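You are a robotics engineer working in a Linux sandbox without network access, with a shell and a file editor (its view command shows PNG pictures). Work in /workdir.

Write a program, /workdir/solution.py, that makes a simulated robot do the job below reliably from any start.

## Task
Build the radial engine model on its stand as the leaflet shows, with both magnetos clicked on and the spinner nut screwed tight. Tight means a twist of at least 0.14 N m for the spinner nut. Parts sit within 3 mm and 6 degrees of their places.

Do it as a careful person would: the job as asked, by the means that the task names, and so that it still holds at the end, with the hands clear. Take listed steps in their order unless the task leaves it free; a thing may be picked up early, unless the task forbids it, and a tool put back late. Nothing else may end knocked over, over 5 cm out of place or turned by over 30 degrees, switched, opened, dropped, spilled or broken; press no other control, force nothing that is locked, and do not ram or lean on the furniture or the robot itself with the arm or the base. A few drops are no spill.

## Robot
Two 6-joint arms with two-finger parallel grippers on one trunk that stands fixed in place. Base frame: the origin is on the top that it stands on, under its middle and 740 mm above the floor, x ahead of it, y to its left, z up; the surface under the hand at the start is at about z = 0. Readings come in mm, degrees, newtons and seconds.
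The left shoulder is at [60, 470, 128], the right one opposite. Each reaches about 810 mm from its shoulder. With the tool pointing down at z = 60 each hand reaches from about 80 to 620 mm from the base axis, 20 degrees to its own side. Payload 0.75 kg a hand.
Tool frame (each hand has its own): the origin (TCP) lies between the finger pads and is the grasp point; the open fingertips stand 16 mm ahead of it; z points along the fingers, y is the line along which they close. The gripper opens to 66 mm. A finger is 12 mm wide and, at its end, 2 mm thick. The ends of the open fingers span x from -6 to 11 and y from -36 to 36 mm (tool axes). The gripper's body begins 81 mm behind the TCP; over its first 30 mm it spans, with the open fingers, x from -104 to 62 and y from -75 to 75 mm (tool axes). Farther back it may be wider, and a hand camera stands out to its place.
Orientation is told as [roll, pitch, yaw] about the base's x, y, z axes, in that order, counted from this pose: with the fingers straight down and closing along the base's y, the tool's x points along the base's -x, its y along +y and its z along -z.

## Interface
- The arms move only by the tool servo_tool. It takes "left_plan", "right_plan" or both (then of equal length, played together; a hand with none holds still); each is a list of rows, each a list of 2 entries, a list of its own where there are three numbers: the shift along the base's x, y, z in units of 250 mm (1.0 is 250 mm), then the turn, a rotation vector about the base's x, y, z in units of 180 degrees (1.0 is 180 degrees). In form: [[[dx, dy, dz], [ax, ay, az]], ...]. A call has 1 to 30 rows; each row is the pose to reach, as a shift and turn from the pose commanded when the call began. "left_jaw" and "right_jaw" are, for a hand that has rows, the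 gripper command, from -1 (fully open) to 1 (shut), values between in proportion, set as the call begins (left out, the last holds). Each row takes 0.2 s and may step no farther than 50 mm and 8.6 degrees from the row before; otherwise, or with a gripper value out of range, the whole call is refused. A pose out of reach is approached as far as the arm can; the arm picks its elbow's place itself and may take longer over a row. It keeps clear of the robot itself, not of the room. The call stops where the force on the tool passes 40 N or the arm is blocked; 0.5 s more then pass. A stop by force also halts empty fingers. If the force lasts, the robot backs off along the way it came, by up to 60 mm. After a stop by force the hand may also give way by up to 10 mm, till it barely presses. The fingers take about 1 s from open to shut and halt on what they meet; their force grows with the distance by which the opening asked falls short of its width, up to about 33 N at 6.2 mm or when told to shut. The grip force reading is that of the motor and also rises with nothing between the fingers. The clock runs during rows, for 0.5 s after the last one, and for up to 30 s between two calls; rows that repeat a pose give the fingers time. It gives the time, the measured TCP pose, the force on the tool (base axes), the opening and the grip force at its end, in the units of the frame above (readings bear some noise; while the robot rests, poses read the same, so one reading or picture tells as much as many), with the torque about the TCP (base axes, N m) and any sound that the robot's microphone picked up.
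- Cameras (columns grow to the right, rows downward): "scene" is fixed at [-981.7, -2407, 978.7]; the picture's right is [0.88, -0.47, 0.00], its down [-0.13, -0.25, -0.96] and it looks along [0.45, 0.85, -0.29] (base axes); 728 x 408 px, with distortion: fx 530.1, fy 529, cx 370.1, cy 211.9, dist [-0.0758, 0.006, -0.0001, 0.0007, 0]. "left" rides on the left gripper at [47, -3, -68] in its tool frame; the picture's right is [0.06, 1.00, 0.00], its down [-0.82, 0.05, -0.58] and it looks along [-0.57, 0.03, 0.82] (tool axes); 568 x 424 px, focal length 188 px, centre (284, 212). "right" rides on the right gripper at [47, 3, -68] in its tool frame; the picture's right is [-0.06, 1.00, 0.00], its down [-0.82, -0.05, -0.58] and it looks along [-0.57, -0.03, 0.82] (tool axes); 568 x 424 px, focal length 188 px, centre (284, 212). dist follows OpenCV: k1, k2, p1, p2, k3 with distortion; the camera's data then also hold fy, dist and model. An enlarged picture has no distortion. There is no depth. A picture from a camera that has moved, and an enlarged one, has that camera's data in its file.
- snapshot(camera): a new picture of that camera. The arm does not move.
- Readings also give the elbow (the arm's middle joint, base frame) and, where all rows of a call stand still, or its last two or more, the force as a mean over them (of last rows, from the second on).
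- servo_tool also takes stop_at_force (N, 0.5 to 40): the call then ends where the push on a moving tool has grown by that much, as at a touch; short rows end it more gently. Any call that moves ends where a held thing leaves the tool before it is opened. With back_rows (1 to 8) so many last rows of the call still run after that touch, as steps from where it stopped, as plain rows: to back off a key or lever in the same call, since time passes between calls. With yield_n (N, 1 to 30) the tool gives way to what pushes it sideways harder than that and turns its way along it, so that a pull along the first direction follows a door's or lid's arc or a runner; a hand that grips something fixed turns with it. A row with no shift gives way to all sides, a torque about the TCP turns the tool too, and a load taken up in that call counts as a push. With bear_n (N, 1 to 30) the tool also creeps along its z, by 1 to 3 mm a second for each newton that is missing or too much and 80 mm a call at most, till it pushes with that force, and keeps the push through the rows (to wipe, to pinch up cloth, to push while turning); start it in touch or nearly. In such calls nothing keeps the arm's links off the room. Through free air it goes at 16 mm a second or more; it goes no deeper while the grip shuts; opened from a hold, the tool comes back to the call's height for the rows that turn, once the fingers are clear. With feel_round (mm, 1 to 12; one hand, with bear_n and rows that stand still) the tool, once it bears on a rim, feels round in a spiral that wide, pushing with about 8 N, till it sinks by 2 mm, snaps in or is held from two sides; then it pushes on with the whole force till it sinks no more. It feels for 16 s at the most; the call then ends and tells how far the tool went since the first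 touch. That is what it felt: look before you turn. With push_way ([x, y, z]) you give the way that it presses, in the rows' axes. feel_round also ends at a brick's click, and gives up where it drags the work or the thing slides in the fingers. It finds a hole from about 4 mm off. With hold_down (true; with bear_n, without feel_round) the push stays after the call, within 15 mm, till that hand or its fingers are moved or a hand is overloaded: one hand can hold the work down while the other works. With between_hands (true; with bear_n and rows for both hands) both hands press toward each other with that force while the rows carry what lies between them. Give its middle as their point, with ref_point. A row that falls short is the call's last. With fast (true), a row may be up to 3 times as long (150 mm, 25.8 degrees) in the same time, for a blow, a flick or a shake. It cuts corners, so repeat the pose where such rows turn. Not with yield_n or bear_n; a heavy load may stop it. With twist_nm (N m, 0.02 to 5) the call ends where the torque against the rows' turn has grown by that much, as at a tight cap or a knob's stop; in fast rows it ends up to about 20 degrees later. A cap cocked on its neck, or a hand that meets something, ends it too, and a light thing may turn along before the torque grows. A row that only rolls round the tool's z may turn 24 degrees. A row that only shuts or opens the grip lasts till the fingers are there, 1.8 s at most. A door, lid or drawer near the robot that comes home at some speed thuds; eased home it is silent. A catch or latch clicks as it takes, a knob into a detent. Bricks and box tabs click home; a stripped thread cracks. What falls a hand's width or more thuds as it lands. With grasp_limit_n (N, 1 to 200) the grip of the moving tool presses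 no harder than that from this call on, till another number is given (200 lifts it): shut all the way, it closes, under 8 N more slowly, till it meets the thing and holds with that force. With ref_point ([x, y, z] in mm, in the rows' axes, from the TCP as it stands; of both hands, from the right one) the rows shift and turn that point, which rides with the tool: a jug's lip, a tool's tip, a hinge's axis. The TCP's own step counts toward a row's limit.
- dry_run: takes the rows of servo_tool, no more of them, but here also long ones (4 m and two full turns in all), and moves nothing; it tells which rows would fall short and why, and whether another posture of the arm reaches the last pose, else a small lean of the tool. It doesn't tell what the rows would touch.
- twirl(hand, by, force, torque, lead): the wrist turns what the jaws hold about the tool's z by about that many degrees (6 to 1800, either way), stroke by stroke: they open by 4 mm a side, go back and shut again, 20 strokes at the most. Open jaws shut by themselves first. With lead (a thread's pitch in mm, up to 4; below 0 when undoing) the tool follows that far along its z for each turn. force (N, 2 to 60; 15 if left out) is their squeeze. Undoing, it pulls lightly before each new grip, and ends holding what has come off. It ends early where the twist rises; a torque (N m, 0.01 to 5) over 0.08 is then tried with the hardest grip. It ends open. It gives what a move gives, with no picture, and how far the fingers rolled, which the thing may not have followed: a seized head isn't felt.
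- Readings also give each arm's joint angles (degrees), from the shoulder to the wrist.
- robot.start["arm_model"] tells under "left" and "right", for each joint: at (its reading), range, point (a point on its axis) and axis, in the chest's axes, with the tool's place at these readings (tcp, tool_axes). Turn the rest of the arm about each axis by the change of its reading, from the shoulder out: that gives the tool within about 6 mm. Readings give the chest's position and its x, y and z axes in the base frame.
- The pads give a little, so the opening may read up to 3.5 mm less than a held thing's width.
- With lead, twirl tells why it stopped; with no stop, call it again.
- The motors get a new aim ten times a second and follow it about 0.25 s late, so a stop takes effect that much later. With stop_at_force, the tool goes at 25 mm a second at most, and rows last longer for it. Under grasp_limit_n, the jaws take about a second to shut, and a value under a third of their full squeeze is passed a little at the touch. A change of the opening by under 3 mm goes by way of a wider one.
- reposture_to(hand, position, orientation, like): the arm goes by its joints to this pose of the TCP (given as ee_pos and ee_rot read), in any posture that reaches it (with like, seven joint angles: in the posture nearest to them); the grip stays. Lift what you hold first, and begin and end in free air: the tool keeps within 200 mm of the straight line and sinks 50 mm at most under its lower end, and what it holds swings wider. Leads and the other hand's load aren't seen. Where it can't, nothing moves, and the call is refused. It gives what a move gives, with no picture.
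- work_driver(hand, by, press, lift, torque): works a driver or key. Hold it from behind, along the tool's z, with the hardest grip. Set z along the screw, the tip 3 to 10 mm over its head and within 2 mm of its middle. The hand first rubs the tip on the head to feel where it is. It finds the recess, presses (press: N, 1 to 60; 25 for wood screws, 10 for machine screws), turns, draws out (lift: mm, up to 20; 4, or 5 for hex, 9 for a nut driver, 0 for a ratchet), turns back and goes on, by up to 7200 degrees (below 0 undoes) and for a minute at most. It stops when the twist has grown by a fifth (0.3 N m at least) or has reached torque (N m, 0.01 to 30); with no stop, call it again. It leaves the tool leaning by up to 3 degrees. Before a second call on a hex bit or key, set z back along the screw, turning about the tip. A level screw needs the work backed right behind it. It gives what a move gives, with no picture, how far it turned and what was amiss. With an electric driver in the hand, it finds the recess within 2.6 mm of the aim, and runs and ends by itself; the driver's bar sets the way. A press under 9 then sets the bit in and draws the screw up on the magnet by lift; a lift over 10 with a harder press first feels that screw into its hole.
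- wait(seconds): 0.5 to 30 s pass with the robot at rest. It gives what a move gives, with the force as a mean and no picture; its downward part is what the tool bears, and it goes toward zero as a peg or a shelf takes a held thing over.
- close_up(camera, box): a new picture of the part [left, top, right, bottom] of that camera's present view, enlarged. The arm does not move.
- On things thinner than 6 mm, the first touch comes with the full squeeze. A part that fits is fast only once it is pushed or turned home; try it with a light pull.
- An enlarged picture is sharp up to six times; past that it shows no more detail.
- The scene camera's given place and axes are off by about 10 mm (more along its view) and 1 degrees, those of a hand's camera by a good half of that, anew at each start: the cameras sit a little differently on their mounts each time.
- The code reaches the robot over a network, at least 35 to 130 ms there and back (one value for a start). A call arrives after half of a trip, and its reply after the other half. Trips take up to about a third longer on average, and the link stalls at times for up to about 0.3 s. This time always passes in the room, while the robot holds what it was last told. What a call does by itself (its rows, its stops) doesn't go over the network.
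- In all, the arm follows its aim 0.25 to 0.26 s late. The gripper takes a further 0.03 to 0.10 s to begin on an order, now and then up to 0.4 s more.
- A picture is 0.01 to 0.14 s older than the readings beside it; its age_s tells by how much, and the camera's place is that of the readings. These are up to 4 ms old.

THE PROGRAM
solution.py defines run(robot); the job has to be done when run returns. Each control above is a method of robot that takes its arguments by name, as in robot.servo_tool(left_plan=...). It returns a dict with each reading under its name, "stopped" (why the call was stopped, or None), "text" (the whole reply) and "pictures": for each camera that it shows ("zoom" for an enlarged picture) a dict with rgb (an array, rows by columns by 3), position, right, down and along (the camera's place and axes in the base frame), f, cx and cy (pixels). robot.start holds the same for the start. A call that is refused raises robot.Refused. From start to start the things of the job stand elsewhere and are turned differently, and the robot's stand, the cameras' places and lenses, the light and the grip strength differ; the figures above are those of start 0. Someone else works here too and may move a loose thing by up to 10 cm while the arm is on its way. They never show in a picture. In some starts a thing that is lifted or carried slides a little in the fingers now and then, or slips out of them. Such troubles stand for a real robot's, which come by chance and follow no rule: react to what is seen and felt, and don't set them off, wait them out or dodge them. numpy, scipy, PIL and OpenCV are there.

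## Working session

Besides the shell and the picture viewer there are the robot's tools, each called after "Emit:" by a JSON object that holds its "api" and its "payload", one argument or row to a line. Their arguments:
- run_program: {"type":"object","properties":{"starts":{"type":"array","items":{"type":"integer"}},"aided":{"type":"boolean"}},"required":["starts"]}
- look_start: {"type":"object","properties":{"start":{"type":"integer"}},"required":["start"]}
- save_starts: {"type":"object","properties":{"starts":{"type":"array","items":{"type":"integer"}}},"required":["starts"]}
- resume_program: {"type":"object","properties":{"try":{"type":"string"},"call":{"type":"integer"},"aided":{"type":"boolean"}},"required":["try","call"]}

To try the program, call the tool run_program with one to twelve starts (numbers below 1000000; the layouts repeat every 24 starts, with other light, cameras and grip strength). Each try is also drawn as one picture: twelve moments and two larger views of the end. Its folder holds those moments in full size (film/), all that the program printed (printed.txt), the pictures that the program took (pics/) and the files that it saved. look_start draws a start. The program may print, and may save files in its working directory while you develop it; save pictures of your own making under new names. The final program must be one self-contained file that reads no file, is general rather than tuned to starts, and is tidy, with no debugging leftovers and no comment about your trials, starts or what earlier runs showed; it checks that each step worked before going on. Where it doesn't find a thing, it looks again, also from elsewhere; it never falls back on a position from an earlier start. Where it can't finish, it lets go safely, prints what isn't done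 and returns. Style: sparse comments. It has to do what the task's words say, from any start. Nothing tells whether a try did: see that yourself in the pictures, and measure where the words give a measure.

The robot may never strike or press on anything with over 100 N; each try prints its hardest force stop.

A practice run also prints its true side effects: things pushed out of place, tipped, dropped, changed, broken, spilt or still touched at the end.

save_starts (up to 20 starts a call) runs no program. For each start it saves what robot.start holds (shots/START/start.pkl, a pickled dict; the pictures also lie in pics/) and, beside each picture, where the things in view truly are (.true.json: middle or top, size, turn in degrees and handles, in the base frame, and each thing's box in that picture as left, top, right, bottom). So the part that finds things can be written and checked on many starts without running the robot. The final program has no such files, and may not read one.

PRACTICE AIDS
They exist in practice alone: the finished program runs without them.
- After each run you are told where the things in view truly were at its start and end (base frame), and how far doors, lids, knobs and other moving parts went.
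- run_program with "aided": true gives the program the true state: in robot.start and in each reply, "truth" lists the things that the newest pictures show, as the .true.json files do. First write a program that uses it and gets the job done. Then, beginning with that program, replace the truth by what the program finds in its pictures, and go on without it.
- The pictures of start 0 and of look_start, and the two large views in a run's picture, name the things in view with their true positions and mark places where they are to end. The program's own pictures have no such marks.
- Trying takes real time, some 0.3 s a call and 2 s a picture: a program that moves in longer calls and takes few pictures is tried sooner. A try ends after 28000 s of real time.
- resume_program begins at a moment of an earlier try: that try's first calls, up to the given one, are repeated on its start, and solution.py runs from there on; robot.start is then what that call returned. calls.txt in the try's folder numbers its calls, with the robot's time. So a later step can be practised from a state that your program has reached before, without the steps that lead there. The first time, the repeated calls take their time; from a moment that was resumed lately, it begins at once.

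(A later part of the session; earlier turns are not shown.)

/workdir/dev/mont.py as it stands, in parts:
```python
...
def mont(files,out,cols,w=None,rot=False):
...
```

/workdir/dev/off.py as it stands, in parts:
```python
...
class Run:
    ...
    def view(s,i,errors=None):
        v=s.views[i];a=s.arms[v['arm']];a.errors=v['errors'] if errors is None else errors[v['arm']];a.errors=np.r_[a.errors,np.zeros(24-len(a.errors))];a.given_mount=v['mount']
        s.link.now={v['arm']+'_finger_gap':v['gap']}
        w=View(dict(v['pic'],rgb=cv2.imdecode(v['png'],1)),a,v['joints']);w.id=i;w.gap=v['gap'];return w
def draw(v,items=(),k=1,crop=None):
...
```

```bash
cd /workdir/dev; cat src/40_arm.py src/50_calib.py x1.py
```

```text
# ---------------------------------------------------------------- moving

UPPER_ARM, ELBOW_STEP, FOREARM, HAND = 300.0, 59.55, 300.0, 199.7
LOWEST = np.array([-150, -95, 26, -165, -95, -169])
HIGHEST = np.array([150, 67, 170, 165, 122, 169])
PLAY = np.array([0.27, 0.52, 0.43, 0.13, 0.10, 0.28])  # how far each joint trails its command
SAG = np.array([0, 0.85, 0.60, 0.65, 0.45, 0])
WIDEST = 66.0


class Link:
    """The robot, with its latest readings."""

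    def __init__(self, robot):
        self.robot, self.now = robot, robot.start

    def call(self, control, **arguments):
        try:
            reply = getattr(self.robot, control)(**arguments)
        except self.robot.Refused as refusal:
            raise Trouble(f"{control} was refused: {refusal}") from refusal
        if "left_ee_pos" in reply:
            self.now = reply
        return reply


class Arm:
    """One arm. Poses given to it and by it are true ones: its calibration is applied here."""

    def __init__(self, link, name):
        self.link, self.name = link, name
        self.side = -1 if name == "left" else 1
        start = link.robot.start
        self.shoulder = np.add(start["arm_model"][name]["point"][1], np.round(start["chest position"]))
        self.lens = start["pictures"][name]
        self.given_mount = inv(self.read_pose()) @ self.camera_pose(self.lens)
        self.errors = np.zeros(24)  # joint offsets, joint flex, camera mount, foot
        self.trail = np.zeros(6)
        self.anchor()

    def reading(self, what):
        return np.array(self.link.now[f"{self.name}_{what}"], float)

    @property
    def gap(self):
        return float(self.reading("finger_gap"))

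    def read_pose(self):
        pose = shift(*self.reading("ee_pos"))
        pose[:3, :3] = Rotation.from_euler("xyz", self.reading("ee_rot"), degrees=True).as_matrix()
        return pose @ turn(y=180)

    @staticmethod
    def camera_pose(picture):
        pose = shift(*picture["position"])
        axes = np.array([picture["right"], picture["down"], picture["along"]]).T
        pose[:3, :3] = Rotation.from_matrix(axes).as_matrix()
        return pose

    def forward(self, q):
        return (shift(*self.shoulder) @ turn(z=self.side * q[0]) @ turn(y=q[1])
                @ shift(ELBOW_STEP, 0, UPPER_ARM) @ turn(y=q[2]) @ shift(z=FOREARM)
                @ turn(z=self.side * q[3]) @ turn(y=q[4]) @ shift(z=HAND) @ turn(z=self.side * q[5]))

    def inverse(self, pose):
        """Joint angles for a pose; one out of reach gives a straight elbow."""
        x, y, z = pose[:3, 3] - HAND * pose[:3, 2] - self.shoulder
        upper, kink = np.hypot(UPPER_ARM, ELBOW_STEP), np.arctan2(ELBOW_STEP, UPPER_ARM)
        cosine = (x * x + y * y + z * z - upper ** 2 - FOREARM ** 2) / (2 * upper * FOREARM)
        bend = np.arccos(np.clip(cosine, -1, 1))
        rise = np.arctan2(np.hypot(x, y), z) - np.arctan2(FOREARM * np.sin(bend), upper + FOREARM * np.cos(bend))
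        waist, shoulder, elbow = np.degrees([np.arctan2(y, x), rise - kink, bend + kink])
        w = (turn(z=waist) @ turn(y=shoulder + elbow)).T @ pose
        wrist = np.degrees([np.arctan2(w[1, 2], w[0, 2]), np.arccos(np.clip(w[2, 2], -1, 1)),
                            np.arctan2(w[2, 1], -w[2, 0])])
        return np.r_[waist, shoulder, elbow, wrist] * [self.side, 1, 1, self.side, 1, self.side]

    def load(self, q):
        """Each joint's share of the arm's weight."""
        upper, fore, roll, pitch = np.radians([q[1] + 11.3, q[1] + q[2], q[3], q[4]])
        out = np.sin(fore) * np.cos(pitch) + np.cos(fore) * np.sin(pitch) * np.cos(roll)
        return np.array([0, np.sin(upper) + 0.55 * np.sin(fore) + 0.12 * out, np.sin(fore) + 0.22 * out,
                         -np.sin(roll) * np.sin(pitch), out, 0])

    def bias(self, q):
        return self.errors[:6] + self.errors[6:12] * self.load(q)

    def mount(self):
        return self.given_mount @ twist(self.errors[12:18])

    def foot(self):
        return shift(*self.shoulder) @ twist(self.errors[18:]) @ shift(*-self.shoulder)

    def true_pose(self, q):
        return self.foot() @ self.forward(q + self.bias(q))

    def joints_for(self, pose):
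        q = self.inverse(inv(self.foot()) @ pose)
        return q - self.bias(q - self.errors[:6])

    def joints(self):
        return self.inverse(self.read_pose())

    def pose(self):
        return self.true_pose(self.joints())

    def leeway(self, pose):
        """Degrees left to the nearest joint limit; negative where the pose is out of reach."""
        q = self.joints_for(pose)
        return min((q - LOWEST).min(), (HIGHEST - q).min())

    def anchor(self, share=1.0):
        """Re-estimates the standing command from where the arm has come to rest."""
        q = self.joints()
        estimate = q + self.trail - SAG * self.load(q)
        self.command = estimate if share == 1 else self.command + share * (estimate - self.command)

    def play(self, path, gap=None, **options):
        """Goes through joint targets, one a row, leading each by its friction and sag."""
        before, commands = self.command - self.trail + SAG * self.load(self.command), []
        for q in path:
            self.trail = np.clip(self.trail + 12 * np.where(abs(q - before) > 0.03, q - before, 0), -PLAY, PLAY)
            commands.append(q + self.trail - SAG * self.load(q))
            before = q
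        if gap is not None:
            options[f"{self.name}_jaw"] = float(np.clip(1 - 2 * gap / WIDEST, -1, 1))
        for k in range(0, len(commands), 30):
            start, rows = self.forward(self.command), []
            for self.command in commands[k:k + 30]:
                pose = self.forward(self.command)
                rows.append([((pose[:3, 3] - start[:3, 3]) / 250).tolist(),
                             (untwist(pose @ inv(start))[3:] / 180).tolist()])
            reply = self.link.call("servo_tool", **{f"{self.name}_plan": rows}, **options)
            if reply["stopped"] or "out of reach" in reply["text"]:
                self.trail = np.zeros(6)
                self.anchor()
                return False
        return True

    def steps(self, a, b, pace=1.0):
        """Joint targets from a to b, short enough for rows."""
        poses = [self.forward(q) for q in np.linspace(a, b, 7)]
        moves = np.array([untwist(inv(p) @ q) for p, q in zip(poses, poses[1:])])
        longest = max(norm(moves[:, :3], axis=1).max() / 34, norm(moves[:, 3:], axis=1).max() / 6.2)
        return list(np.linspace(a, b, int(6 * longest / pace) + 2)[1:])

    def go(self, *poses, pace=1.0, rest=1, **options):
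        path = [self.joints()]
        for pose in poses:
            path += self.steps(path[-1], self.joints_for(pose), pace)
        path.insert(-1, 0.25 * path[-2] + 0.75 * path[-1])
        return self.play(path[1:] + path[-1:] * rest, **options)

    def jaws(self, gap, rows=4, **options):
        options[f"{self.name}_plan"] = [[[0, 0, 0], [0, 0, 0]]] * rows
        options[f"{self.name}_jaw"] = float(np.clip(1 - 2 * gap / WIDEST, -1, 1))
        return self.link.call("servo_tool", **options)

    def look(self, points=None, box=None):
        """A picture: the whole view, a box of it, or enlarged round the given points."""
        size = np.array(self.lens["rgb"].shape[1::-1])
        if points is not None:
            local = moved(inv(self.pose() @ self.mount()), points)
            pixels = self.lens["f"] * local[:, :2] / np.maximum(local[:, 2:], 5) + [self.lens["cx"], self.lens["cy"]]
            low, high = np.clip(pixels.min(0) - 8, 0, size), np.clip(pixels.max(0) + 8, 0, size)
            half = size / 2 * np.clip(((high - low) / size).max(), 1 / 6, 1)
            middle = np.clip((low + high) / 2, half, size - half)
            box = np.r_[middle - half, middle + half] if half[0] < 0.45 * size[0] else None
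        if box is None:
            picture = self.link.call("snapshot", camera=self.name)["pictures"][self.name]
        else:
            box = [int(round(v)) for v in box]
            picture = self.link.call("close_up", camera=self.name, box=box)["pictures"]["zoom"]
        read = self.camera_pose(picture) @ inv(self.given_mount)
        read[:3, 3] = self.reading("ee_pos")
        return View(picture, self, self.inverse(read))


# ---------------------------------------------------------------- calibration

ERROR_SLACK = np.array([1.5, 1, 1, 3, 3, 3, 1e-3, 0.15, 0.15, 0.3, 0.3, 1e-3,
                        4, 4, 4, 0.7, 0.7, 0.7, 4, 4, 4, 0.5, 0.5, 1e-3])
FREE = (30, 30, 30, 6, 6, 6)


def spot_stand(view):
    """The likeliest place of the stand by its colours: blue within black within brown, on a light bench."""
    step = 4
    grid = np.stack([*np.mgrid[-60:620:step, -340:480:step], np.full((170, 205), 32)], -1)
    seen = view.shows(grid.reshape(-1, 3)).reshape(grid.shape[:2]).astype(np.float32)
    logs = np.log(sample(view.rgb, view.pixels(grid)) + 8)
    distance = step * np.hypot(*np.mgrid[-32:33, -32:33])

    def band(values, inner, outer):
        kernel = ((distance >= inner) & (distance < outer)).astype(np.float32)
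        kernel /= kernel.sum()
        share = cv2.filter2D(seen, -1, kernel)
        return np.where(share > 0.45, cv2.filter2D(values * seen, -1, kernel) / (share + 1e-6), np.nan)

    blue, light = logs[..., 2] - logs[..., 0], logs.mean(2)
    score = np.minimum.reduce([band(blue, 0, 36) - band(blue, 48, 66), band(blue, 48, 66) - band(blue, 72, 88),
                               (band(light, 104, 126) - band(light, 48, 88)) / 2])
    score = np.nan_to_num(score, nan=-1)
    best = np.unravel_index(score.argmax(), score.shape)
    return score[best], flat(*grid[best][:2])


def fit_stand(view, pose, reach, any_yaw=False, others=()):
    """The stand as an arm that is not yet calibrated sees it."""
    pose = slide(view, STAND, pose, reach, others, (0.9, 0.95, 1, 1.05, 1.1), 3)[1]
    if any_yaw:
        fits = [Fit([view], STAND, pose @ turn(z=yaw), FREE, (6, 4, 2.5, 1.5), others) for yaw in range(0, 40, 8)]
        pose = max(fits, key=lambda fit: fit.quality).pose
    return Fit([view], STAND, pose, FREE, (6, 4, 3, 2, 1.5, 1), others)


class Calibration:
    """Joint offsets, flex and camera mounts from sights of the stand and of the fingers."""

    def __init__(self, arms, stand):
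        self.arms, self.stand = arms, stand
        self.sights = []

    def add(self, view, fit, fingers=False):
        floor = np.diag(np.square([0.6] * 3 + [0.4] * 3 if fingers else [0.15] * 3 + [0.05] * 3))
        weight = np.linalg.cholesky(inv(inv(fit.stiffness + 1e-4 * np.eye(6)) + floor)).T
        self.sights.append((view.arm, view.joints, view.back @ fit.pose, weight, fingers))

    def misfits(self):
        for arm, q, seen, weight, fingers in self.sights:
            tool = arm.true_pose(q)
            found, expected = tool @ arm.mount() @ seen, tool if fingers else self.stand
            yield weight @ np.r_[found[:3, 3] - expected[:3, 3], untwist(found @ inv(expected))[3:]]

    def solve(self):
        def residuals(v):
            self.stand = flat(*v[:3])
            for arm, errors in zip(self.arms, v[3:].reshape(2, -1)):
                arm.errors = errors * ERROR_SLACK
            return np.concatenate([v[3:], *(m / (1 + m @ m / 30) ** 0.25 for m in self.misfits())])

        guess = np.concatenate([self.stand[:2, 3], [yaw_of(self.stand)], *(a.errors / ERROR_SLACK for a in self.arms)])
        residuals(least_squares(residuals, guess, method="lm", max_nfev=8 * len(guess)).x)

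def station(arm,heading,r,z,lean,yaw=0):
    h=arm.side*heading
    return shift(*(arm.shoulder*[1,1,0]+r*radial(h)+z*UP))@pointing(h+yaw,lean)
def facing(arm,point,yaw,lean,dist):
    R=pointing(yaw,lean);cam=R@arm.mount()
    return shift(*(point-dist*cam[:3,2]-cam[:3,3]))@R
def setup(robot):
    link=Link(robot);L,R=arms=[Arm(link,'left'),Arm(link,'right')]
    R.go(station(R,15,260,250,0));R.anchor()
    L.go(station(L,58,400,260,8));L.anchor()
    v=L.look();sc,st=spot_stand(v);note('spot',sc,st[:2,3])
    v=L.look(moved(st,STAND.corners*1.15));f=fit_stand(v,st,40,True);note(f.quality,untwist(f.pose))
    cal=Calibration(arms,flat(*f.pose[:2,3],yaw_of(f.pose)));cal.add(v,f)
    EXTRA['stand']=[v.id];EXTRA['fing']=[]
    for arm in arms:
        d=cal.stand[:2,3]-arm.shoulder[:2];h=np.degrees(np.arctan2(d[1],d[0]))
        for k,(yaw,lean) in enumerate([(0,25),(-45,10),(-100,0),(0,0),(45,10),(100,0)] if arm is L else [(0,30),(-35,20),(-60,10),(0,5),(35,20),(60,10)]):
            for dist in range(250,520,15):
                p=facing(arm,moved(cal.stand,[0,0,45]),h+yaw,lean,dist)
                if arm.leeway(p)>2 and p[2,3]>165:break
            else: note('skip',yaw);continue
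            arm.go(p,rest=2);arm.anchor()
            v=arm.look(moved(cal.stand,STAND.corners*1.15));f=fit_stand(v,cal.stand,50);cal.add(v,f);EXTRA['stand'].append(v.id)
            note(arm.name,dist,f.quality,untwist(inv(cal.stand)@f.pose));cal.solve()
            if k==3:
                for g in(66,40,16):
                    arm.jaws(g);v=arm.look(box=[95,130,473,412]);EXTRA['fing'].append(v.id)
                arm.jaws(66)
        arm.go(station(arm,15,260,250,0));arm.anchor()
    note(L.errors,R.errors,untwist(cal.stand),np.array([norm(m) for m in cal.misfits()]))
    EXTRA['errors']={a.name:a.errors for a in arms};EXTRA['standpose']=cal.stand
    return link,L,R,cal
def survey(L,R):
    EXTRA['survey']=[]
    for arm in L,R:
        for s in[(15,240,250,-8),(5,390,250,18),(38,390,250,18),(72,390,250,15),(62,250,250,-5)]:
            arm.go(station(arm,*s),rest=2);arm.anchor()
            for b in([0,0,284,212],[284,0,568,212],[170,110,398,280]): EXTRA['survey'].append(arm.look(box=b).id)
        arm.go(station(arm,15,260,250,0))
```

```bash
cd /workdir/dev; cat off.py mont.py models.py x2.py; ls ../runs ../runs/008_start3 ../shots/0 ../shots/0/pics; cat ../shots/0/pics/*left.true.json | head -60
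```

```text
import pickle,glob,sys,types
import sol
from sol import *
from mont import mont
class Run:
    def __init__(s,d):
        if not d.startswith('/'): d=sorted(glob.glob('/workdir/runs/'+d+'*'))[0]
        s.dir=d;s.log,s.views,s.extra=pickle.load(open(d+'/log.pkl','rb'))
        st=dict(s.log[0][2])
        if 'arm_model' not in st: st=s.extra['start']
        for k in('left','right'): st['pictures'][k]['rgb']=np.zeros((424,568,3))
        s.link=Link(types.SimpleNamespace(start=st));s.arms={k:Arm(s.link,k) for k in('left','right')}
    def view(s,i,errors=None):
        v=s.views[i];a=s.arms[v['arm']];a.errors=v['errors'] if errors is None else errors[v['arm']];a.errors=np.r_[a.errors,np.zeros(24-len(a.errors))];a.given_mount=v['mount']
        s.link.now={v['arm']+'_finger_gap':v['gap']}
        w=View(dict(v['pic'],rgb=cv2.imdecode(v['png'],1)),a,v['joints']);w.id=i;w.gap=v['gap'];return w
def draw(v,items=(),k=1,crop=None):
    im=cv2.resize(v.rgb[...,::-1].astype(np.uint8),None,fx=k,fy=k,interpolation=cv2.INTER_CUBIC)
    for it in items:
        P,u,n=v.outline(it[0],it[1],[x for x in items if x is not it])
        if not len(P):continue
        c,st=v.edges_near(u,n,3);w=(st*np.exp(-.5*(c-(u*n).sum(1,keepdims=True))**2)).sum(1)
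        for p,ww in zip((u+.5)*k-.5,w): cv2.circle(im,tuple(int(x) for x in p*16),int(9*k+3),(0,255,0) if ww>.3 else (0,0,255),-1,cv2.LINE_AA,4)
    return cv2.rotate(im,cv2.ROTATE_180)
import sys,cv2,numpy as np
def mont(files,out,cols,w=None,rot=False):
    ims=[cv2.imread(f) if isinstance(f,str) else f for f in files]
    if rot: ims=[cv2.rotate(i,cv2.ROTATE_180) for i in ims]
    w=w or ims[0].shape[1]; h=int(ims[0].shape[0]*w/ims[0].shape[1])
    o=[]
    for k,i in enumerate(ims):
        s=min(w/i.shape[1],h/i.shape[0]); r=cv2.resize(i,(int(i.shape[1]*s),int(i.shape[0]*s)),interpolation=cv2.INTER_AREA)
        t=np.zeros((h,w,3),np.uint8); t[:r.shape[0],:r.shape[1]]=r; cv2.putText(t,str(k),(3,14),0,.5,(0,255,255)); o.append(t)
    while len(o)%cols:o.append(np.zeros((h,w,3),np.uint8))
    cv2.imwrite(out,np.vstack([np.hstack(o[i:i+cols]) for i in range(0,len(o),cols)]))
if __name__=='__main__':
    a=sys.argv[1:]
    rot='-r' in a
    a=[x for x in a if x!='-r']
    mont(a[3:],a[0],int(a[1]),int(a[2]),rot)
from off import *
def G(p): return types.SimpleNamespace(**p)
def boxedges(s,xs,ys,zs,n,b=0,at=EYE,bottom=True):
    lo=np.array([xs[0],ys[0],zs[0]],float);hi=np.array([xs[1],ys[1],zs[1]],float)
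    for ax in range(3):
        for c in itertools.product(*[(lo[k],hi[k]) if k!=ax else (lo[k],) for k in range(3)]):
            e=np.array(c);e[ax]=hi[ax]
            if n[ax]: s.line(c,e,n[ax],at)
    s.box(xs,ys,zs,at)
def cyl(p):
    g=G(p);s=Shape();A=shift(z=g.az)@turn(y=-g.pitch)
    boxedges(s,(g.t0,g.b0),(-g.tw,g.tw),(g.tz0,g.tz1),(9,7,3),at=A);s.circle(g.hr,g.tz1,14,A@shift(g.hx))
    s.lathe([(g.br,g.b1),(g.br,g.h0)],(24,),(8,),A@turn(y=90))
    boxedges(s,(g.h0,g.h1),(-g.hw,g.hw),(g.hz0,g.hz),(5,6,5),at=A)
    for sg in(-1,1): boxedges(s,(g.h1,g.r1),sorted((sg*g.ry0,sg*g.ry1)),(g.rz0,g.rz1),(2,2,3),at=A)
    return s
def stand(p):
    g=G(p);s=Shape()
    s.lathe([(g.rb,g.z0),(g.rb,g.zb1),(g.rb2,g.zb2)],[70,70,70],[2,0])
    s.lathe([(g.rp,g.zb2),(g.rp,g.zp1),(g.rp2,g.zp2)],[60,60,60],[0,0])
    s.lathe([(g.rd,g.zd0),(g.rd,g.zd1)],[45,45],[1])
    s.lathe([(g.rh,g.zd1),(g.rh,g.zh)],[0,30],[0])
    s.lathe([(g.rs,g.zh),(g.rs,g.zs2-1.2),(g.rs2,g.zs2)],[0,0,10],[20,0])
    for sg in(-1,1): s.lathe([(g.kd,g.zh),(g.kd,55)],[6,0],[2],shift(sg*g.kr))
    for k in range(9):
        s.lathe([(g.pd,g.zd1),(g.pd,47)],[0,0],[2],turn(z=90+40*k)@shift(g.pr));A=turn(z=110+40*k)
        top=[(g.wti,0,g.zw),(g.wto,g.wtw,g.zw),(g.wto,-g.wtw,g.zw)]
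        mid=[(g.wi,0,47.5),(g.wo,g.ww,47.5),(g.wo,-g.ww,47.5)];bot=[(x,y,g.zd1) for x,y,z in mid]
        for a in range(3): s.line(top[a],top[a-1],4,A);s.line(mid[a],bot[a],2,A)
        s.solid(top+mid+bot,A)
    return s
SP={'rb': 90.0,'z0':0, 'zb1': 18.18, 'rb2': 87.18, 'zb2': 21.58, 'rp': 71.33, 'zp1': 25.5, 'rp2': 69.16, 'zp2': 27.5, 'rd': 41.95, 'zd0': 35.92, 'zd1': 40.43, 'wi': 19.04, 'wo': 40.58, 'ww': 7.9, 'wti': 22.83, 'wto': 41.35, 'wtw': 6.66, 'zw': 50.88, 'rh': 17.48, 'zh': 50.97, 'pr': 31.0, 'pd': 2.33,  'kr': 11.52, 'kd': 2.01, 'rs': 3.84, 'rs2': 3.0, 'zs2': 137.73}
def spin(p):
    g=G(p);s=Shape();s.lathe([(g.r0,0),(g.r1,10),(g.r2,16),(g.r3,22),(g.r4,27),(2.,g.z5)],(36,0,0,0,0,0),(4,3,3,3,2));return s
def gear(p):
    g=G(p);s=Shape();s.lathe([(g.r0,0),(g.r1,7),(g.r2,15),(g.r3,g.h)],(36,0,0,30),(3,3,3));s.circle(g.hr,g.h,16);return s
def spacer(p):
    g=G(p);s=Shape();s.lathe([(g.r,0),(g.r,g.h)],(30,30),(5,));s.circle(g.hr,g.h,18);return s
def mag(p):
    g=G(p);s=Shape();s.lathe([(g.r,0),(g.r,g.z),(g.r2,g.h)],(30,30,20),(8,2));return s
def crank(p):
    g=G(p);s=Shape();s.lathe([(g.r,0),(g.r,g.z),(g.r2,g.z2)],(50,50,50),(2,));s.lathe([(g.rb,g.z2),(g.rb,g.h)],(24,36),(3,));s.circle(g.hr,g.h,14)
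    for sg in(-1,1):s.lathe([(g.pd,g.z2),(g.pd,g.pz),(g.pd2,g.pz2)],(8,0,6),(3,),shift(sg*g.pr))
    return s
def exh(p):
    g=G(p);s=Shape();s.torus(g.R,g.r,70);return s
def ign(p):
    g=G(p);s=Shape();s.torus(g.R,g.r,50)
    for sg in(-1,1):boxedges(s,(-g.w,g.w),sorted((sg*g.y0,sg*g.y1)),(0,g.h),(4,4,4))
    return s
def prop(p):
    g=G(p);s=Shape();s.lathe([(g.r,0),(g.r,g.h)],(30,36),(3,));s.circle(g.hr,g.h,16)
    for a in 0,180:
        E=[[(x,sg*p['w%d'%i],7+sg*p['t%d'%i]) for i,x in enumerate((15,35,60,83,g.L))] for sg in(-1,1)]
        for e in E:
            for i in range(4): s.line(e[i],e[i+1],5,turn(z=a))
    return s
M={'cyl':(cyl,dict(t0=-37,b0=-14,b1=-14.2,tw=5.9,tz0=-5,tz1=5,hr=2.6,hx=-28.2,br=12.2,h0=9.2,az=12.5,pitch=2,h1=28,hw=13.3,hz0=-13,hz=13,r1=36.3,ry0=3.2,ry1=11.8,rz0=-7,rz1=11),(225,269,13)),
'spin':(spin,dict(r0=13.5,r1=13.5,r2=12.6,r3=9.6,r4=5.2,z5=30),(493,388,0)),
'gear':(gear,dict(r0=18.5,r1=18.5,r2=16,r3=11,h=22,hr=4.4),(230,461,0)),
'spacer':(spacer,dict(r=9,h=12,hr=4.4),(363,-252,0)),
'mag':(mag,dict(r=8,z=18,r2=5.5,h=21),(313,-279,0)),
'crank':(crank,dict(r=42,z=13,r2=39,z2=16,rb=17,h=30,hr=4.4,pd=2.4,pz=21,pd2=1.3,pz2=23,pr=28),(201,-34,-174)),
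'exh':(exh,dict(R=79,r=6),(430,-80,0)),
'ign':(ign,dict(R=47,r=3.5,w=6,y0=46,y1=58,h=20),(253,-163,-87)),
'prop':(prop,dict(r=14,h=14,hr=4.4,L=95,w0=5,w1=8,w2=10,w3=7,w4=2,t0=3,t1=4,t2=3,t3=1.5,t4=0),(499,129,-88))}
def joint(make,par,views,pose,sigs,fixed=(),slack=(1,1,.5,.1,.1,.15),reach=70,poses=None):
    sh=make(par);free=[k for k in par if k not in fixed]
    P=poses or [slide(v,sh,pose,reach)[1] for v in views]
    P=[Fit([v],sh,p,(8,8,1.5,.1,.1,2),(8,5,3),expected=pose).pose for v,p in zip(views,P)]
    W=np.diag(1/np.square(slack))
    for sig in sigs:
        u=np.mean([untwist(inv(pose)@p) for p in P],0);pose=pose@flat(u[0],u[1],u[5])
        F=[Fit([v],sh,p,np.array(slack)/sig,(sig,),expected=pose) for v,p in zip(views,P)];P=[f.pose for f in F]
        alt=[make({**par,k:par[k]+.01}) for k in free];H=np.eye(len(free))/.5;b=np.zeros(len(free))
        for v,p in zip(views,P):
            pts,u,n=v.outline(sh,p);seen=v.seen;c,st=v.edges_near(u,n,2.5*sig+1);d=c-(u*n).sum(1,keepdims=True);w=st*np.exp(-.5*(d/sig)**2);S=w.sum(1);r=(w*d).sum(1)/(S+1e-9);w=np.sqrt(S/(S+.3))
            A=np.array([np.clip(((v.pixels(moved(p,a.outline(moved(inv(p),v.eye))[0][seen]))-u)*n).sum(1)/.01,-50,50)*w for a in alt]).T
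            J=np.array([((v.pixels(moved(p@twist(e*.01),pts))-u)*n).sum(1)/.01*w for e in np.eye(6)]).T
            K=np.linalg.solve(J.T@J+W*sig**4,J.T@A);H+=A.T@A-A.T@J@K;b+=A.T@(r*w)
        par={**par,**{k:par[k]+x for k,x in zip(free,np.clip(np.linalg.solve(H,b),-1,1))}};sh=make(par)
    return par,sh,pose,P,[round(f.quality,2) for f in F]
if __name__=='__main__':
    r=Run('008');ims=[]
    for n,(make,par,p) in M.items():
        V=[r.view(i) for i in r.extra[n]]
        par,sh,pose,P,q=joint(make,par,V,flat(*p),(5,5,4,4,3,3,3,2,2,2,1.5,1.5,1.5),fixed=('t0',) if n=='cyl' else ('L',))
        print(n,{k:round(float(v),2) for k,v in par.items()},untwist(pose)[[0,1,5]],q,np.array([p[2,3] for p in P]),np.std([p[:2,3] for p in P],0))
        ims+=[draw(V[i],[(sh,P[i])]) for i in ((1,2,4) if n=='cyl' else (0,1) if n=='prop' else (0,))]
    mont(ims,'m.png',3,568)
def run(robot):
    link,L,R,cal=setup(robot)
    survey(L,R)
    T={'cyl':(L,231,271,15,45),'spin':(L,493,388,15,28),'gear':(L,230,461,11,25),'prop':(L,499,129,7,100),'exh':(R,430,-80,6,90),'crank':(R,201,-34,15,46),'ign':(R,253,-163,10,62),'spacer':(R,363,-252,6,14),'mag':(R,313,-279,10,20)}
    last=L
    for n,(arm,x,y,z,r) in T.items():
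        if arm is not last: last.go(station(last,15,260,250,0))
        last=arm;c=np.array([x,y,z]);d=c[:2]-arm.shoulder[:2];h=np.degrees(np.arctan2(d[1],d[0]));EXTRA[n]=[]
        for yaw,lean in[(-140,10),(-75,20),(-40,-5),(0,-25),(0,25),(45,0),(85,20),(150,-5)]:
            for dist in range(130,450,10):
                p=facing(arm,c,h+yaw,lean,dist)
                if arm.leeway(p)>2 and p[2,3]>(165 if norm(p[:2,3]-cal.stand[:2,3])<130 else 100) and norm(p[:2,3]-arm.shoulder[:2])>170 and norm(p[:2,3])>170 and p[0,3]<500:break
            else: continue
            up=lambda p:shift(z=max(0,165-p[2,3]))@p
            if arm.leeway(up(p))<0:continue
            arm.go(up(arm.pose()),up(p),p,rest=2);arm.anchor()
            EXTRA[n].append(arm.look(c+np.vstack([r*radial(around(8))+k*z*UP for k in(-1,1)])).id)
../runs:
002_start1
004_start1
005_start3
006_start3
007_start3
007_start30
008_start3

../runs/008_start3:
calls.txt
film
film.png
log.pkl
notes.txt
pics
printed.txt
solution.py

../shots/0:
pics
start.pkl

../shots/0/pics:
000_left.json
000_left.png
000_left.true.json
000_right.json
000_right.png
000_right.true.json
000_scene.json
000_scene.png
000_scene.true.json
{"time_s": 0.0, "things": [{"name": "engine stand", "centre": [325.0, 164.0, 69.0], "size": [180.0, 180.0, 138.0], "yaw": -90.0, "tilt": 0, "foot_top_z": [0.0, 139.0], "box": [99, 0, 230, 138]}, {"name": "exhaust ring", "centre": [430.0, -30.0, 6.0], "size": [171.0, 168.0, 12.0], "yaw": -90.0, "tilt": 0, "foot_top_z": [0.0, 12.0], "box": [17, 78, 127, 178]}, {"name": "engine cylinder", "centre": [284.0, 329.0, 15.0], "size": [74.0, 27.0, 30.0], "yaw": -80.0, "tilt": 0, "foot_top_z": [0.0, 30.0], "box": [250, 42, 303, 69]}, {"name": "engine cylinder", "centre": [187.0, 339.0, 15.0], "size": [74.0, 27.0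, 30.0], "yaw": -174.0, "tilt": 0, "foot_top_z": [0.0, 30.0]}, {"name": "engine cylinder", "centre": [479.0, 388.0, 15.0], "size": [74.0, 27.0, 30.0], "yaw": -58.0, "tilt": 0, "foot_top_z": [0.0, 30.0], "box": [281, 170, 318, 195]}, {"name": "engine cylinder", "centre": [171.0, 262.0, 15.0], "size": [74.0, 27.0, 30.0], "yaw": 154.0, "tilt": 0, "foot_top_z": [0.0, 30.0]}, {"name": "engine cylinder", "centre": [589.0, 458.0, 15.0], "size": [74.0, 27.0, 30.0], "yaw": 160.0, "tilt": 0, "foot_top_z": [0.0, 30.0], "box": [312, 212, 336, 238]}, {"name": "engine cylinder", "centre": [317.0, 527.0, 15.0], "size": [74.0, 27.0, 30.0], "yaw": 111.0, "tilt": 0, "foot_top_z": [0.0, 30.0], "box": [374, 79, 430, 107]}, {"name": "engine cylinder", "centre": [412.0, 500.0, 15.0], "size": [74.0, 27.0, 30.0], "yaw": 122.0, "tilt": 0, "foot_top_z": [0.0, 30.0], "box": [342, 138, 387, 165]}, {"name": "engine cylinder", "centre": [413.0, 388.0, 15.0], "size": [74.0, 27.0, 30.0], "yaw": -82.0, "tilt": 0, "foot_top_z": [0.0, 30.0], "box": [284, 140, 325, 158]}, {"name": "front crankcase", "centre": [126.0, 55.0, 15.0], "size": [84.0, 83.0, 30.0], "yaw": 109.0, "tilt": 0, "foot_top_z": [0.0, 30.0]}, {"name": "ignition ring", "centre": [135.0, -139.0, 10.0], "size": [101.0, 116.0, 20.0], "yaw": 58.0, "tilt": 0, "foot_top_z": [0.0, 20.0]}, {"name": "gear housing", "centre": [356.0, 355.0, 11.0], "size": [37.0, 37.0, 22.0], "yaw": 176.0, "tilt": 0, "foot_top_z": [0.0, 22.0], "box": [279, 99, 301, 124]}, {"name": "brass spacer", "centre": [429.0, -268.0, 6.0], "size": [18.0, 18.0, 12.0], "yaw": -94.0, "tilt": 0, "foot_top_z": [0.0, 12.0]}, {"name": "wooden propeller", "centre": [454.0, 189.0, 7.0], "size": [190.0, 28.0, 14.0], "yaw": -88.0, "tilt": 0, "foot_top_z": [0.0, 14.0], "box": [150, 150, 249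, 167]}, {"name": "magneto", "centre": [604.0, -153.0, 11.0], "size": [16.0, 16.0, 21.0], "yaw": 1.0, "tilt": 0, "foot_top_z": [0.0, 21.0], "box": [50, 204, 66, 213]}]}
```

View /workdir/start0/pics/000_scene.png

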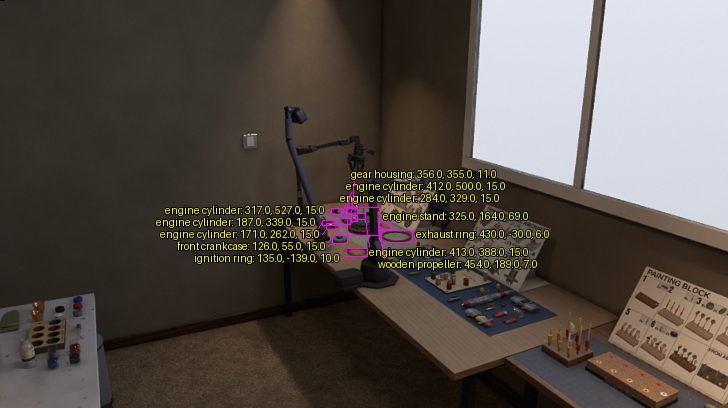

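View /workdir/dev/lay.png

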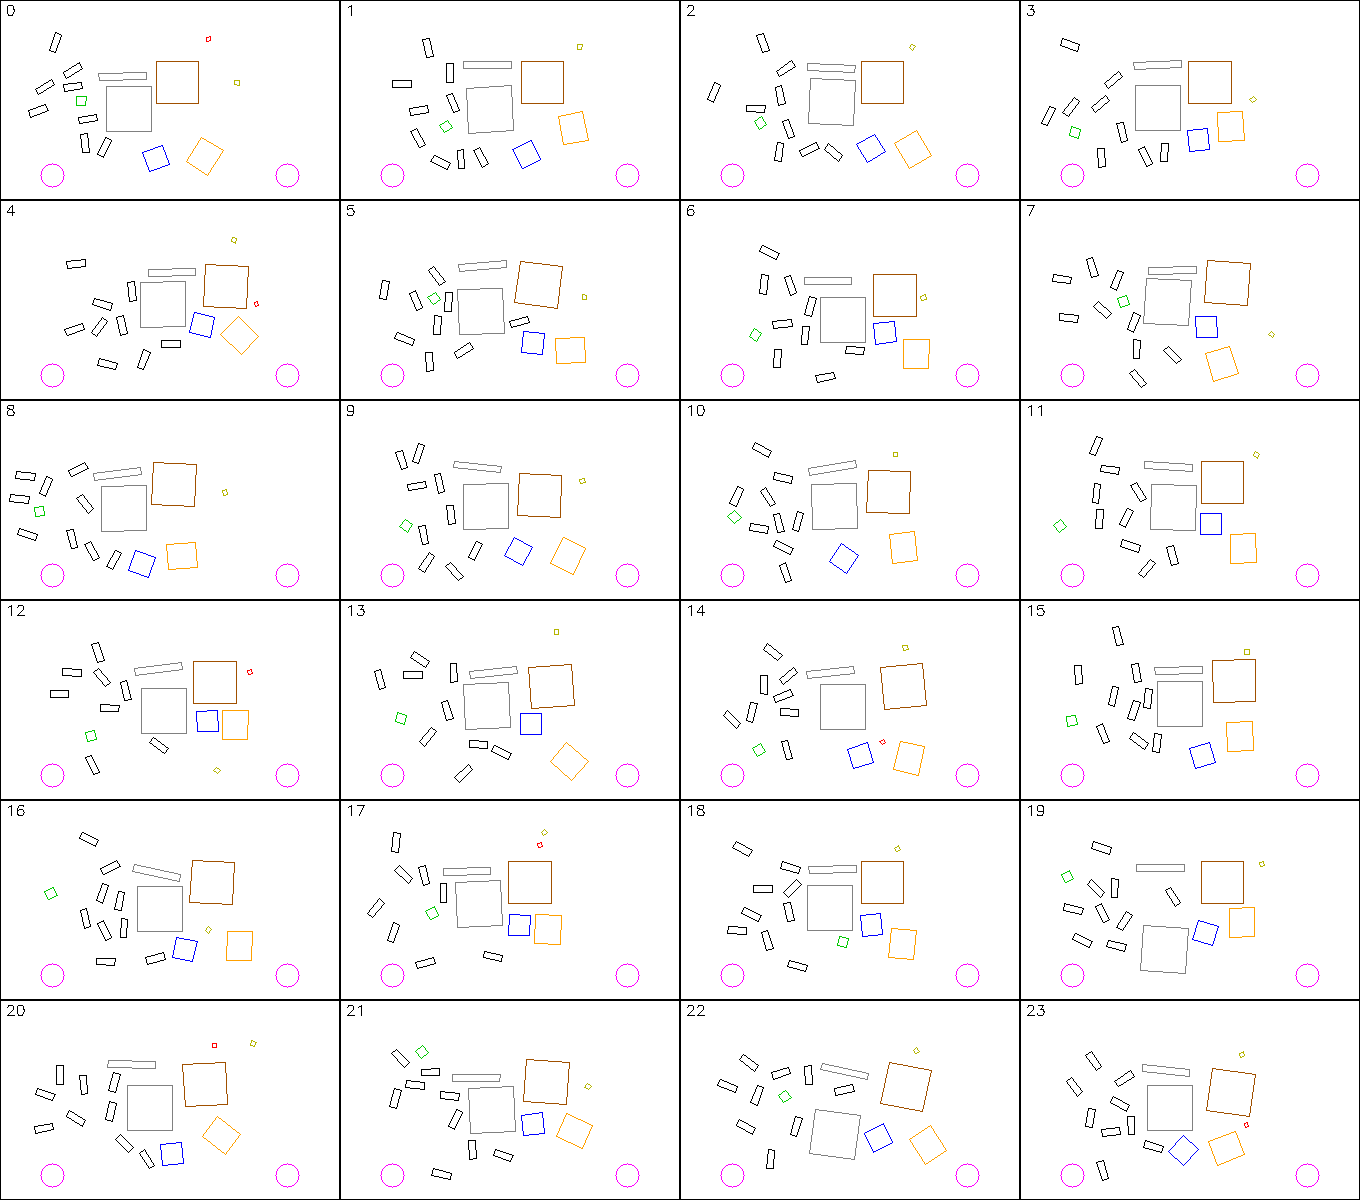

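```bash
cd /workdir/dev; cat > t.py <<'E'
from off import *
r=Run('008');print({k:(v if isinstance(v,list) else '..') for k,v in r.extra.items()})
ims=[draw(r.view(r.extra[n][i])) for n,i in [('cyl',1),('cyl',2),('cyl',4),('spin',0),('gear',0),('prop',0),('exh',0),('crank',0),('ign',0),('spacer',0),('mag',0),('stand',1)]]
mont(ims,'m.png',3,500)
mont([draw(r.view(i)) for i in r.extra['survey']],'m2.png',6,280)
E
python3 t.py; ls ../pics | head; ls ../runs/004_start1/pics | grep png | head -50
```

```text
{'stand': [1, 2, 3, 4, 5, 9, 10, 11, 12, 13, 17], 'fing': [6, 7, 8, 14, 15, 16], 'errors': '..', 'standpose': '..', 'survey': [18, 19, 20, 21, 22, 23, 24, 25, 26, 27, 28, 29, 30, 31, 32, 33, 34, 35, 36, 37, 38, 39, 40, 41, 42, 43, 44, 45, 46, 47], 'cyl': [48, 49, 50, 51, 52, 53, 54], 'spin': [55, 56, 57, 58, 59, 60], 'gear': [61, 62, 63, 64], 'prop': [65, 66, 67], 'exh': [68, 69, 70, 71], 'crank': [72, 73, 74, 75, 76], 'ign': [77, 78, 79, 80, 81, 82, 83, 84], 'spacer': [85, 86, 87, 88, 89, 90, 91, 92], 'mag': [93, 94, 95, 96, 97, 98, 99]}
000_left.png
000_right.png
000_scene.png
001_zoom.png
002_zoom.png
005_left.png
006_zoom.png
007_zoom.png
008_zoom.png
009_zoom.png
010_zoom.png
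```

View /workdir/dev/m.png

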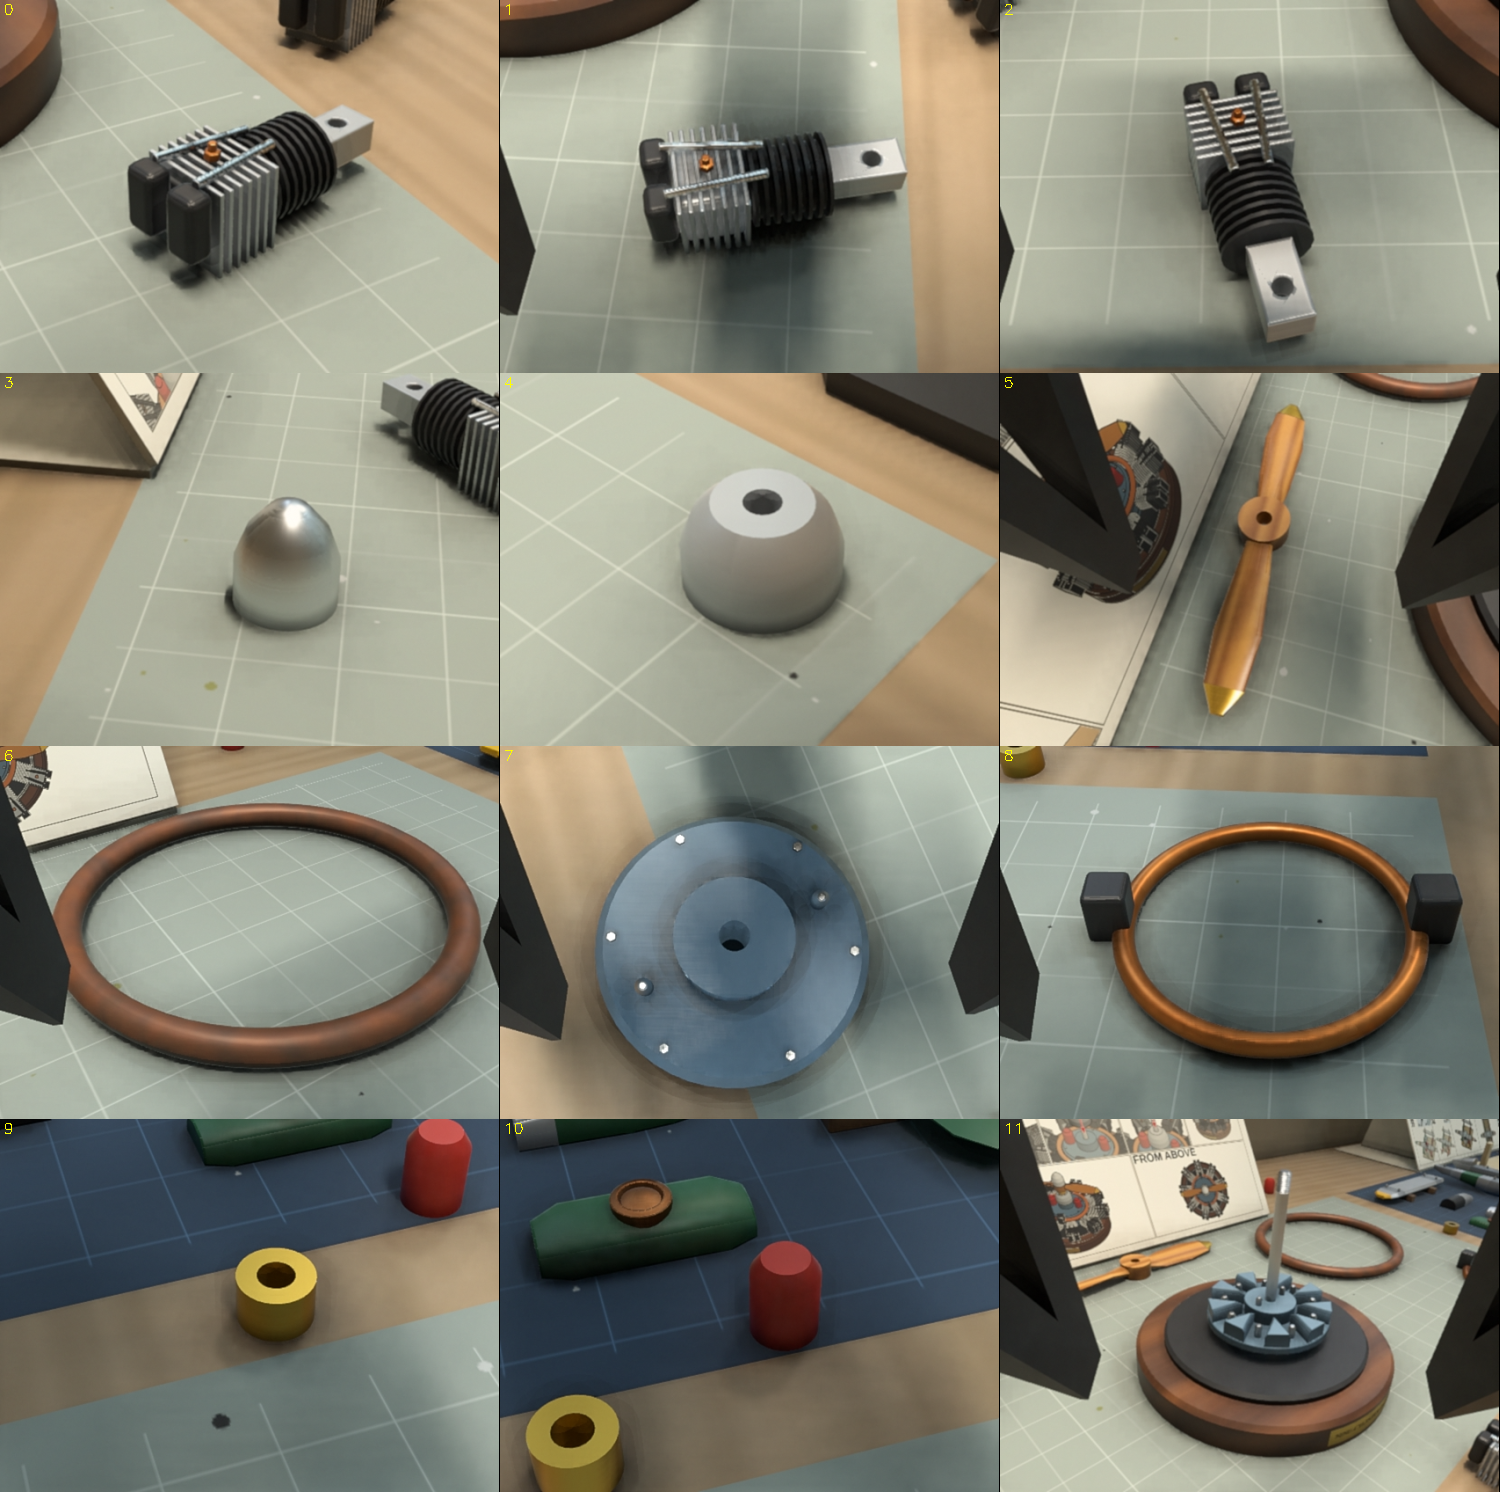

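View /workdir/dev/m2.png

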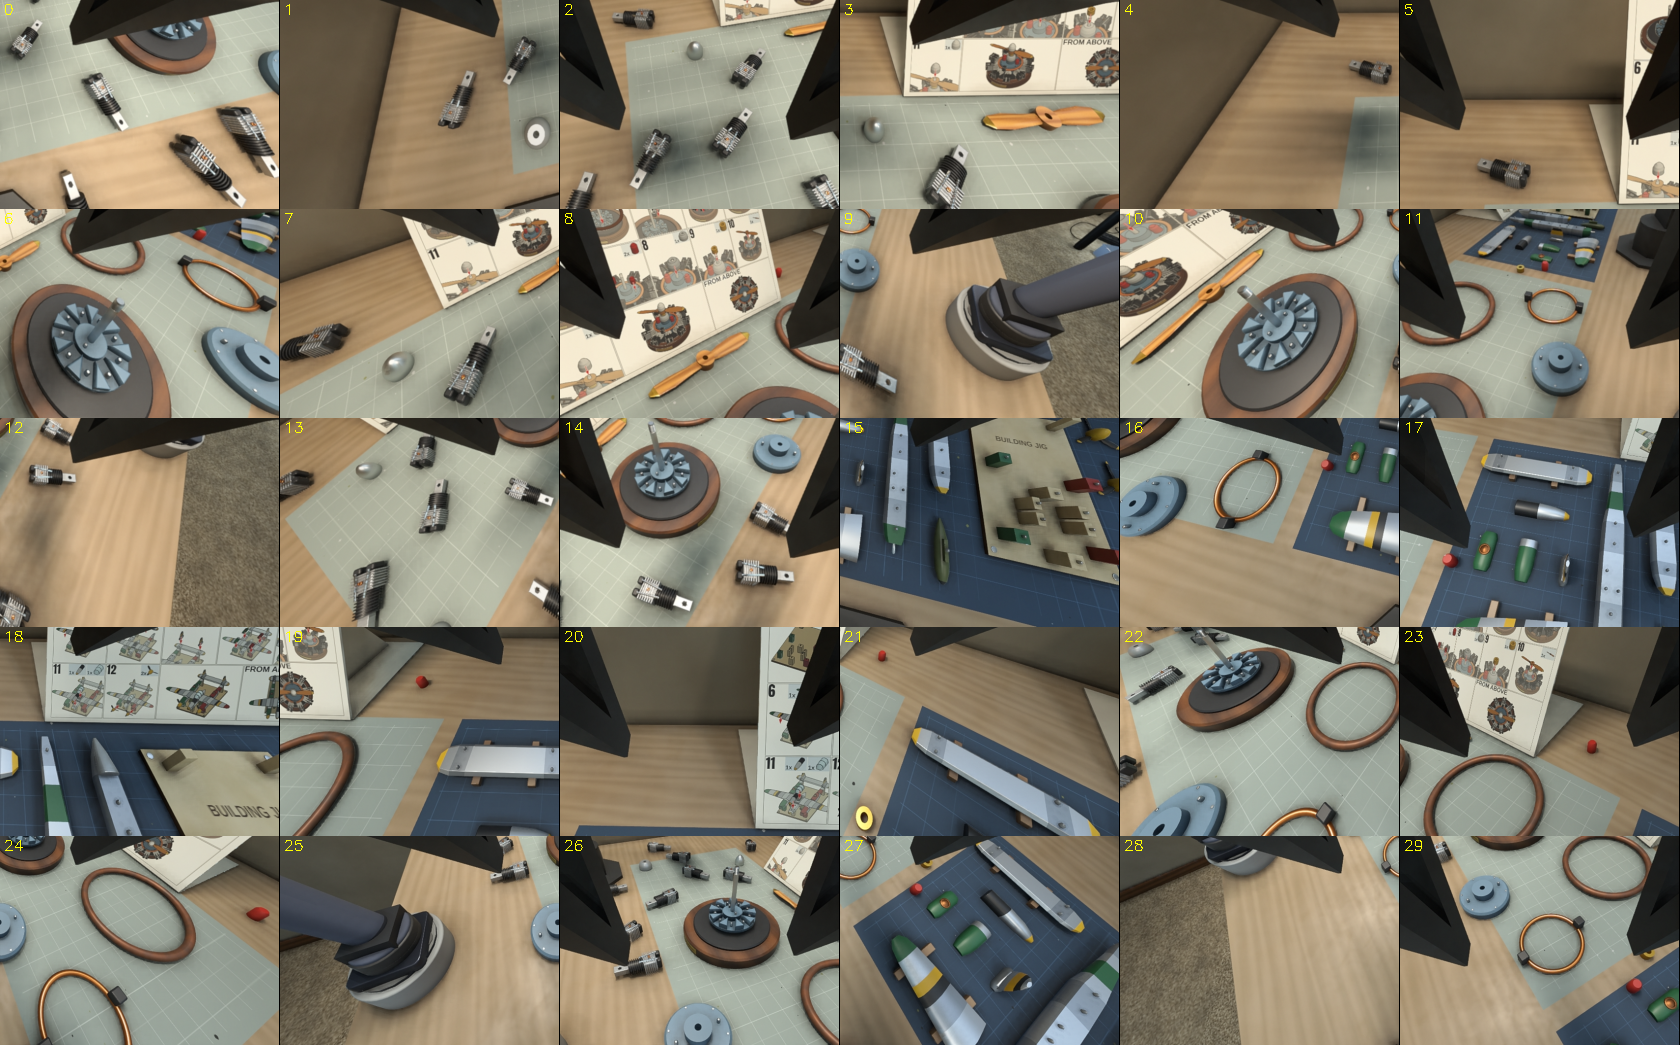

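```bash
cd /workdir/dev; ls ../runs/002_start1/pics | grep png | tr '\n' ' '; python3 mont.py -r m.png 3 568 ../runs/004_start1/pics/00[6-9]_zoom.png ../runs/004_start1/pics/010_zoom.png ../runs/004_start1/pics/001_zoom.png
```

```text
000_left.png 000_right.png 000_scene.png 
```

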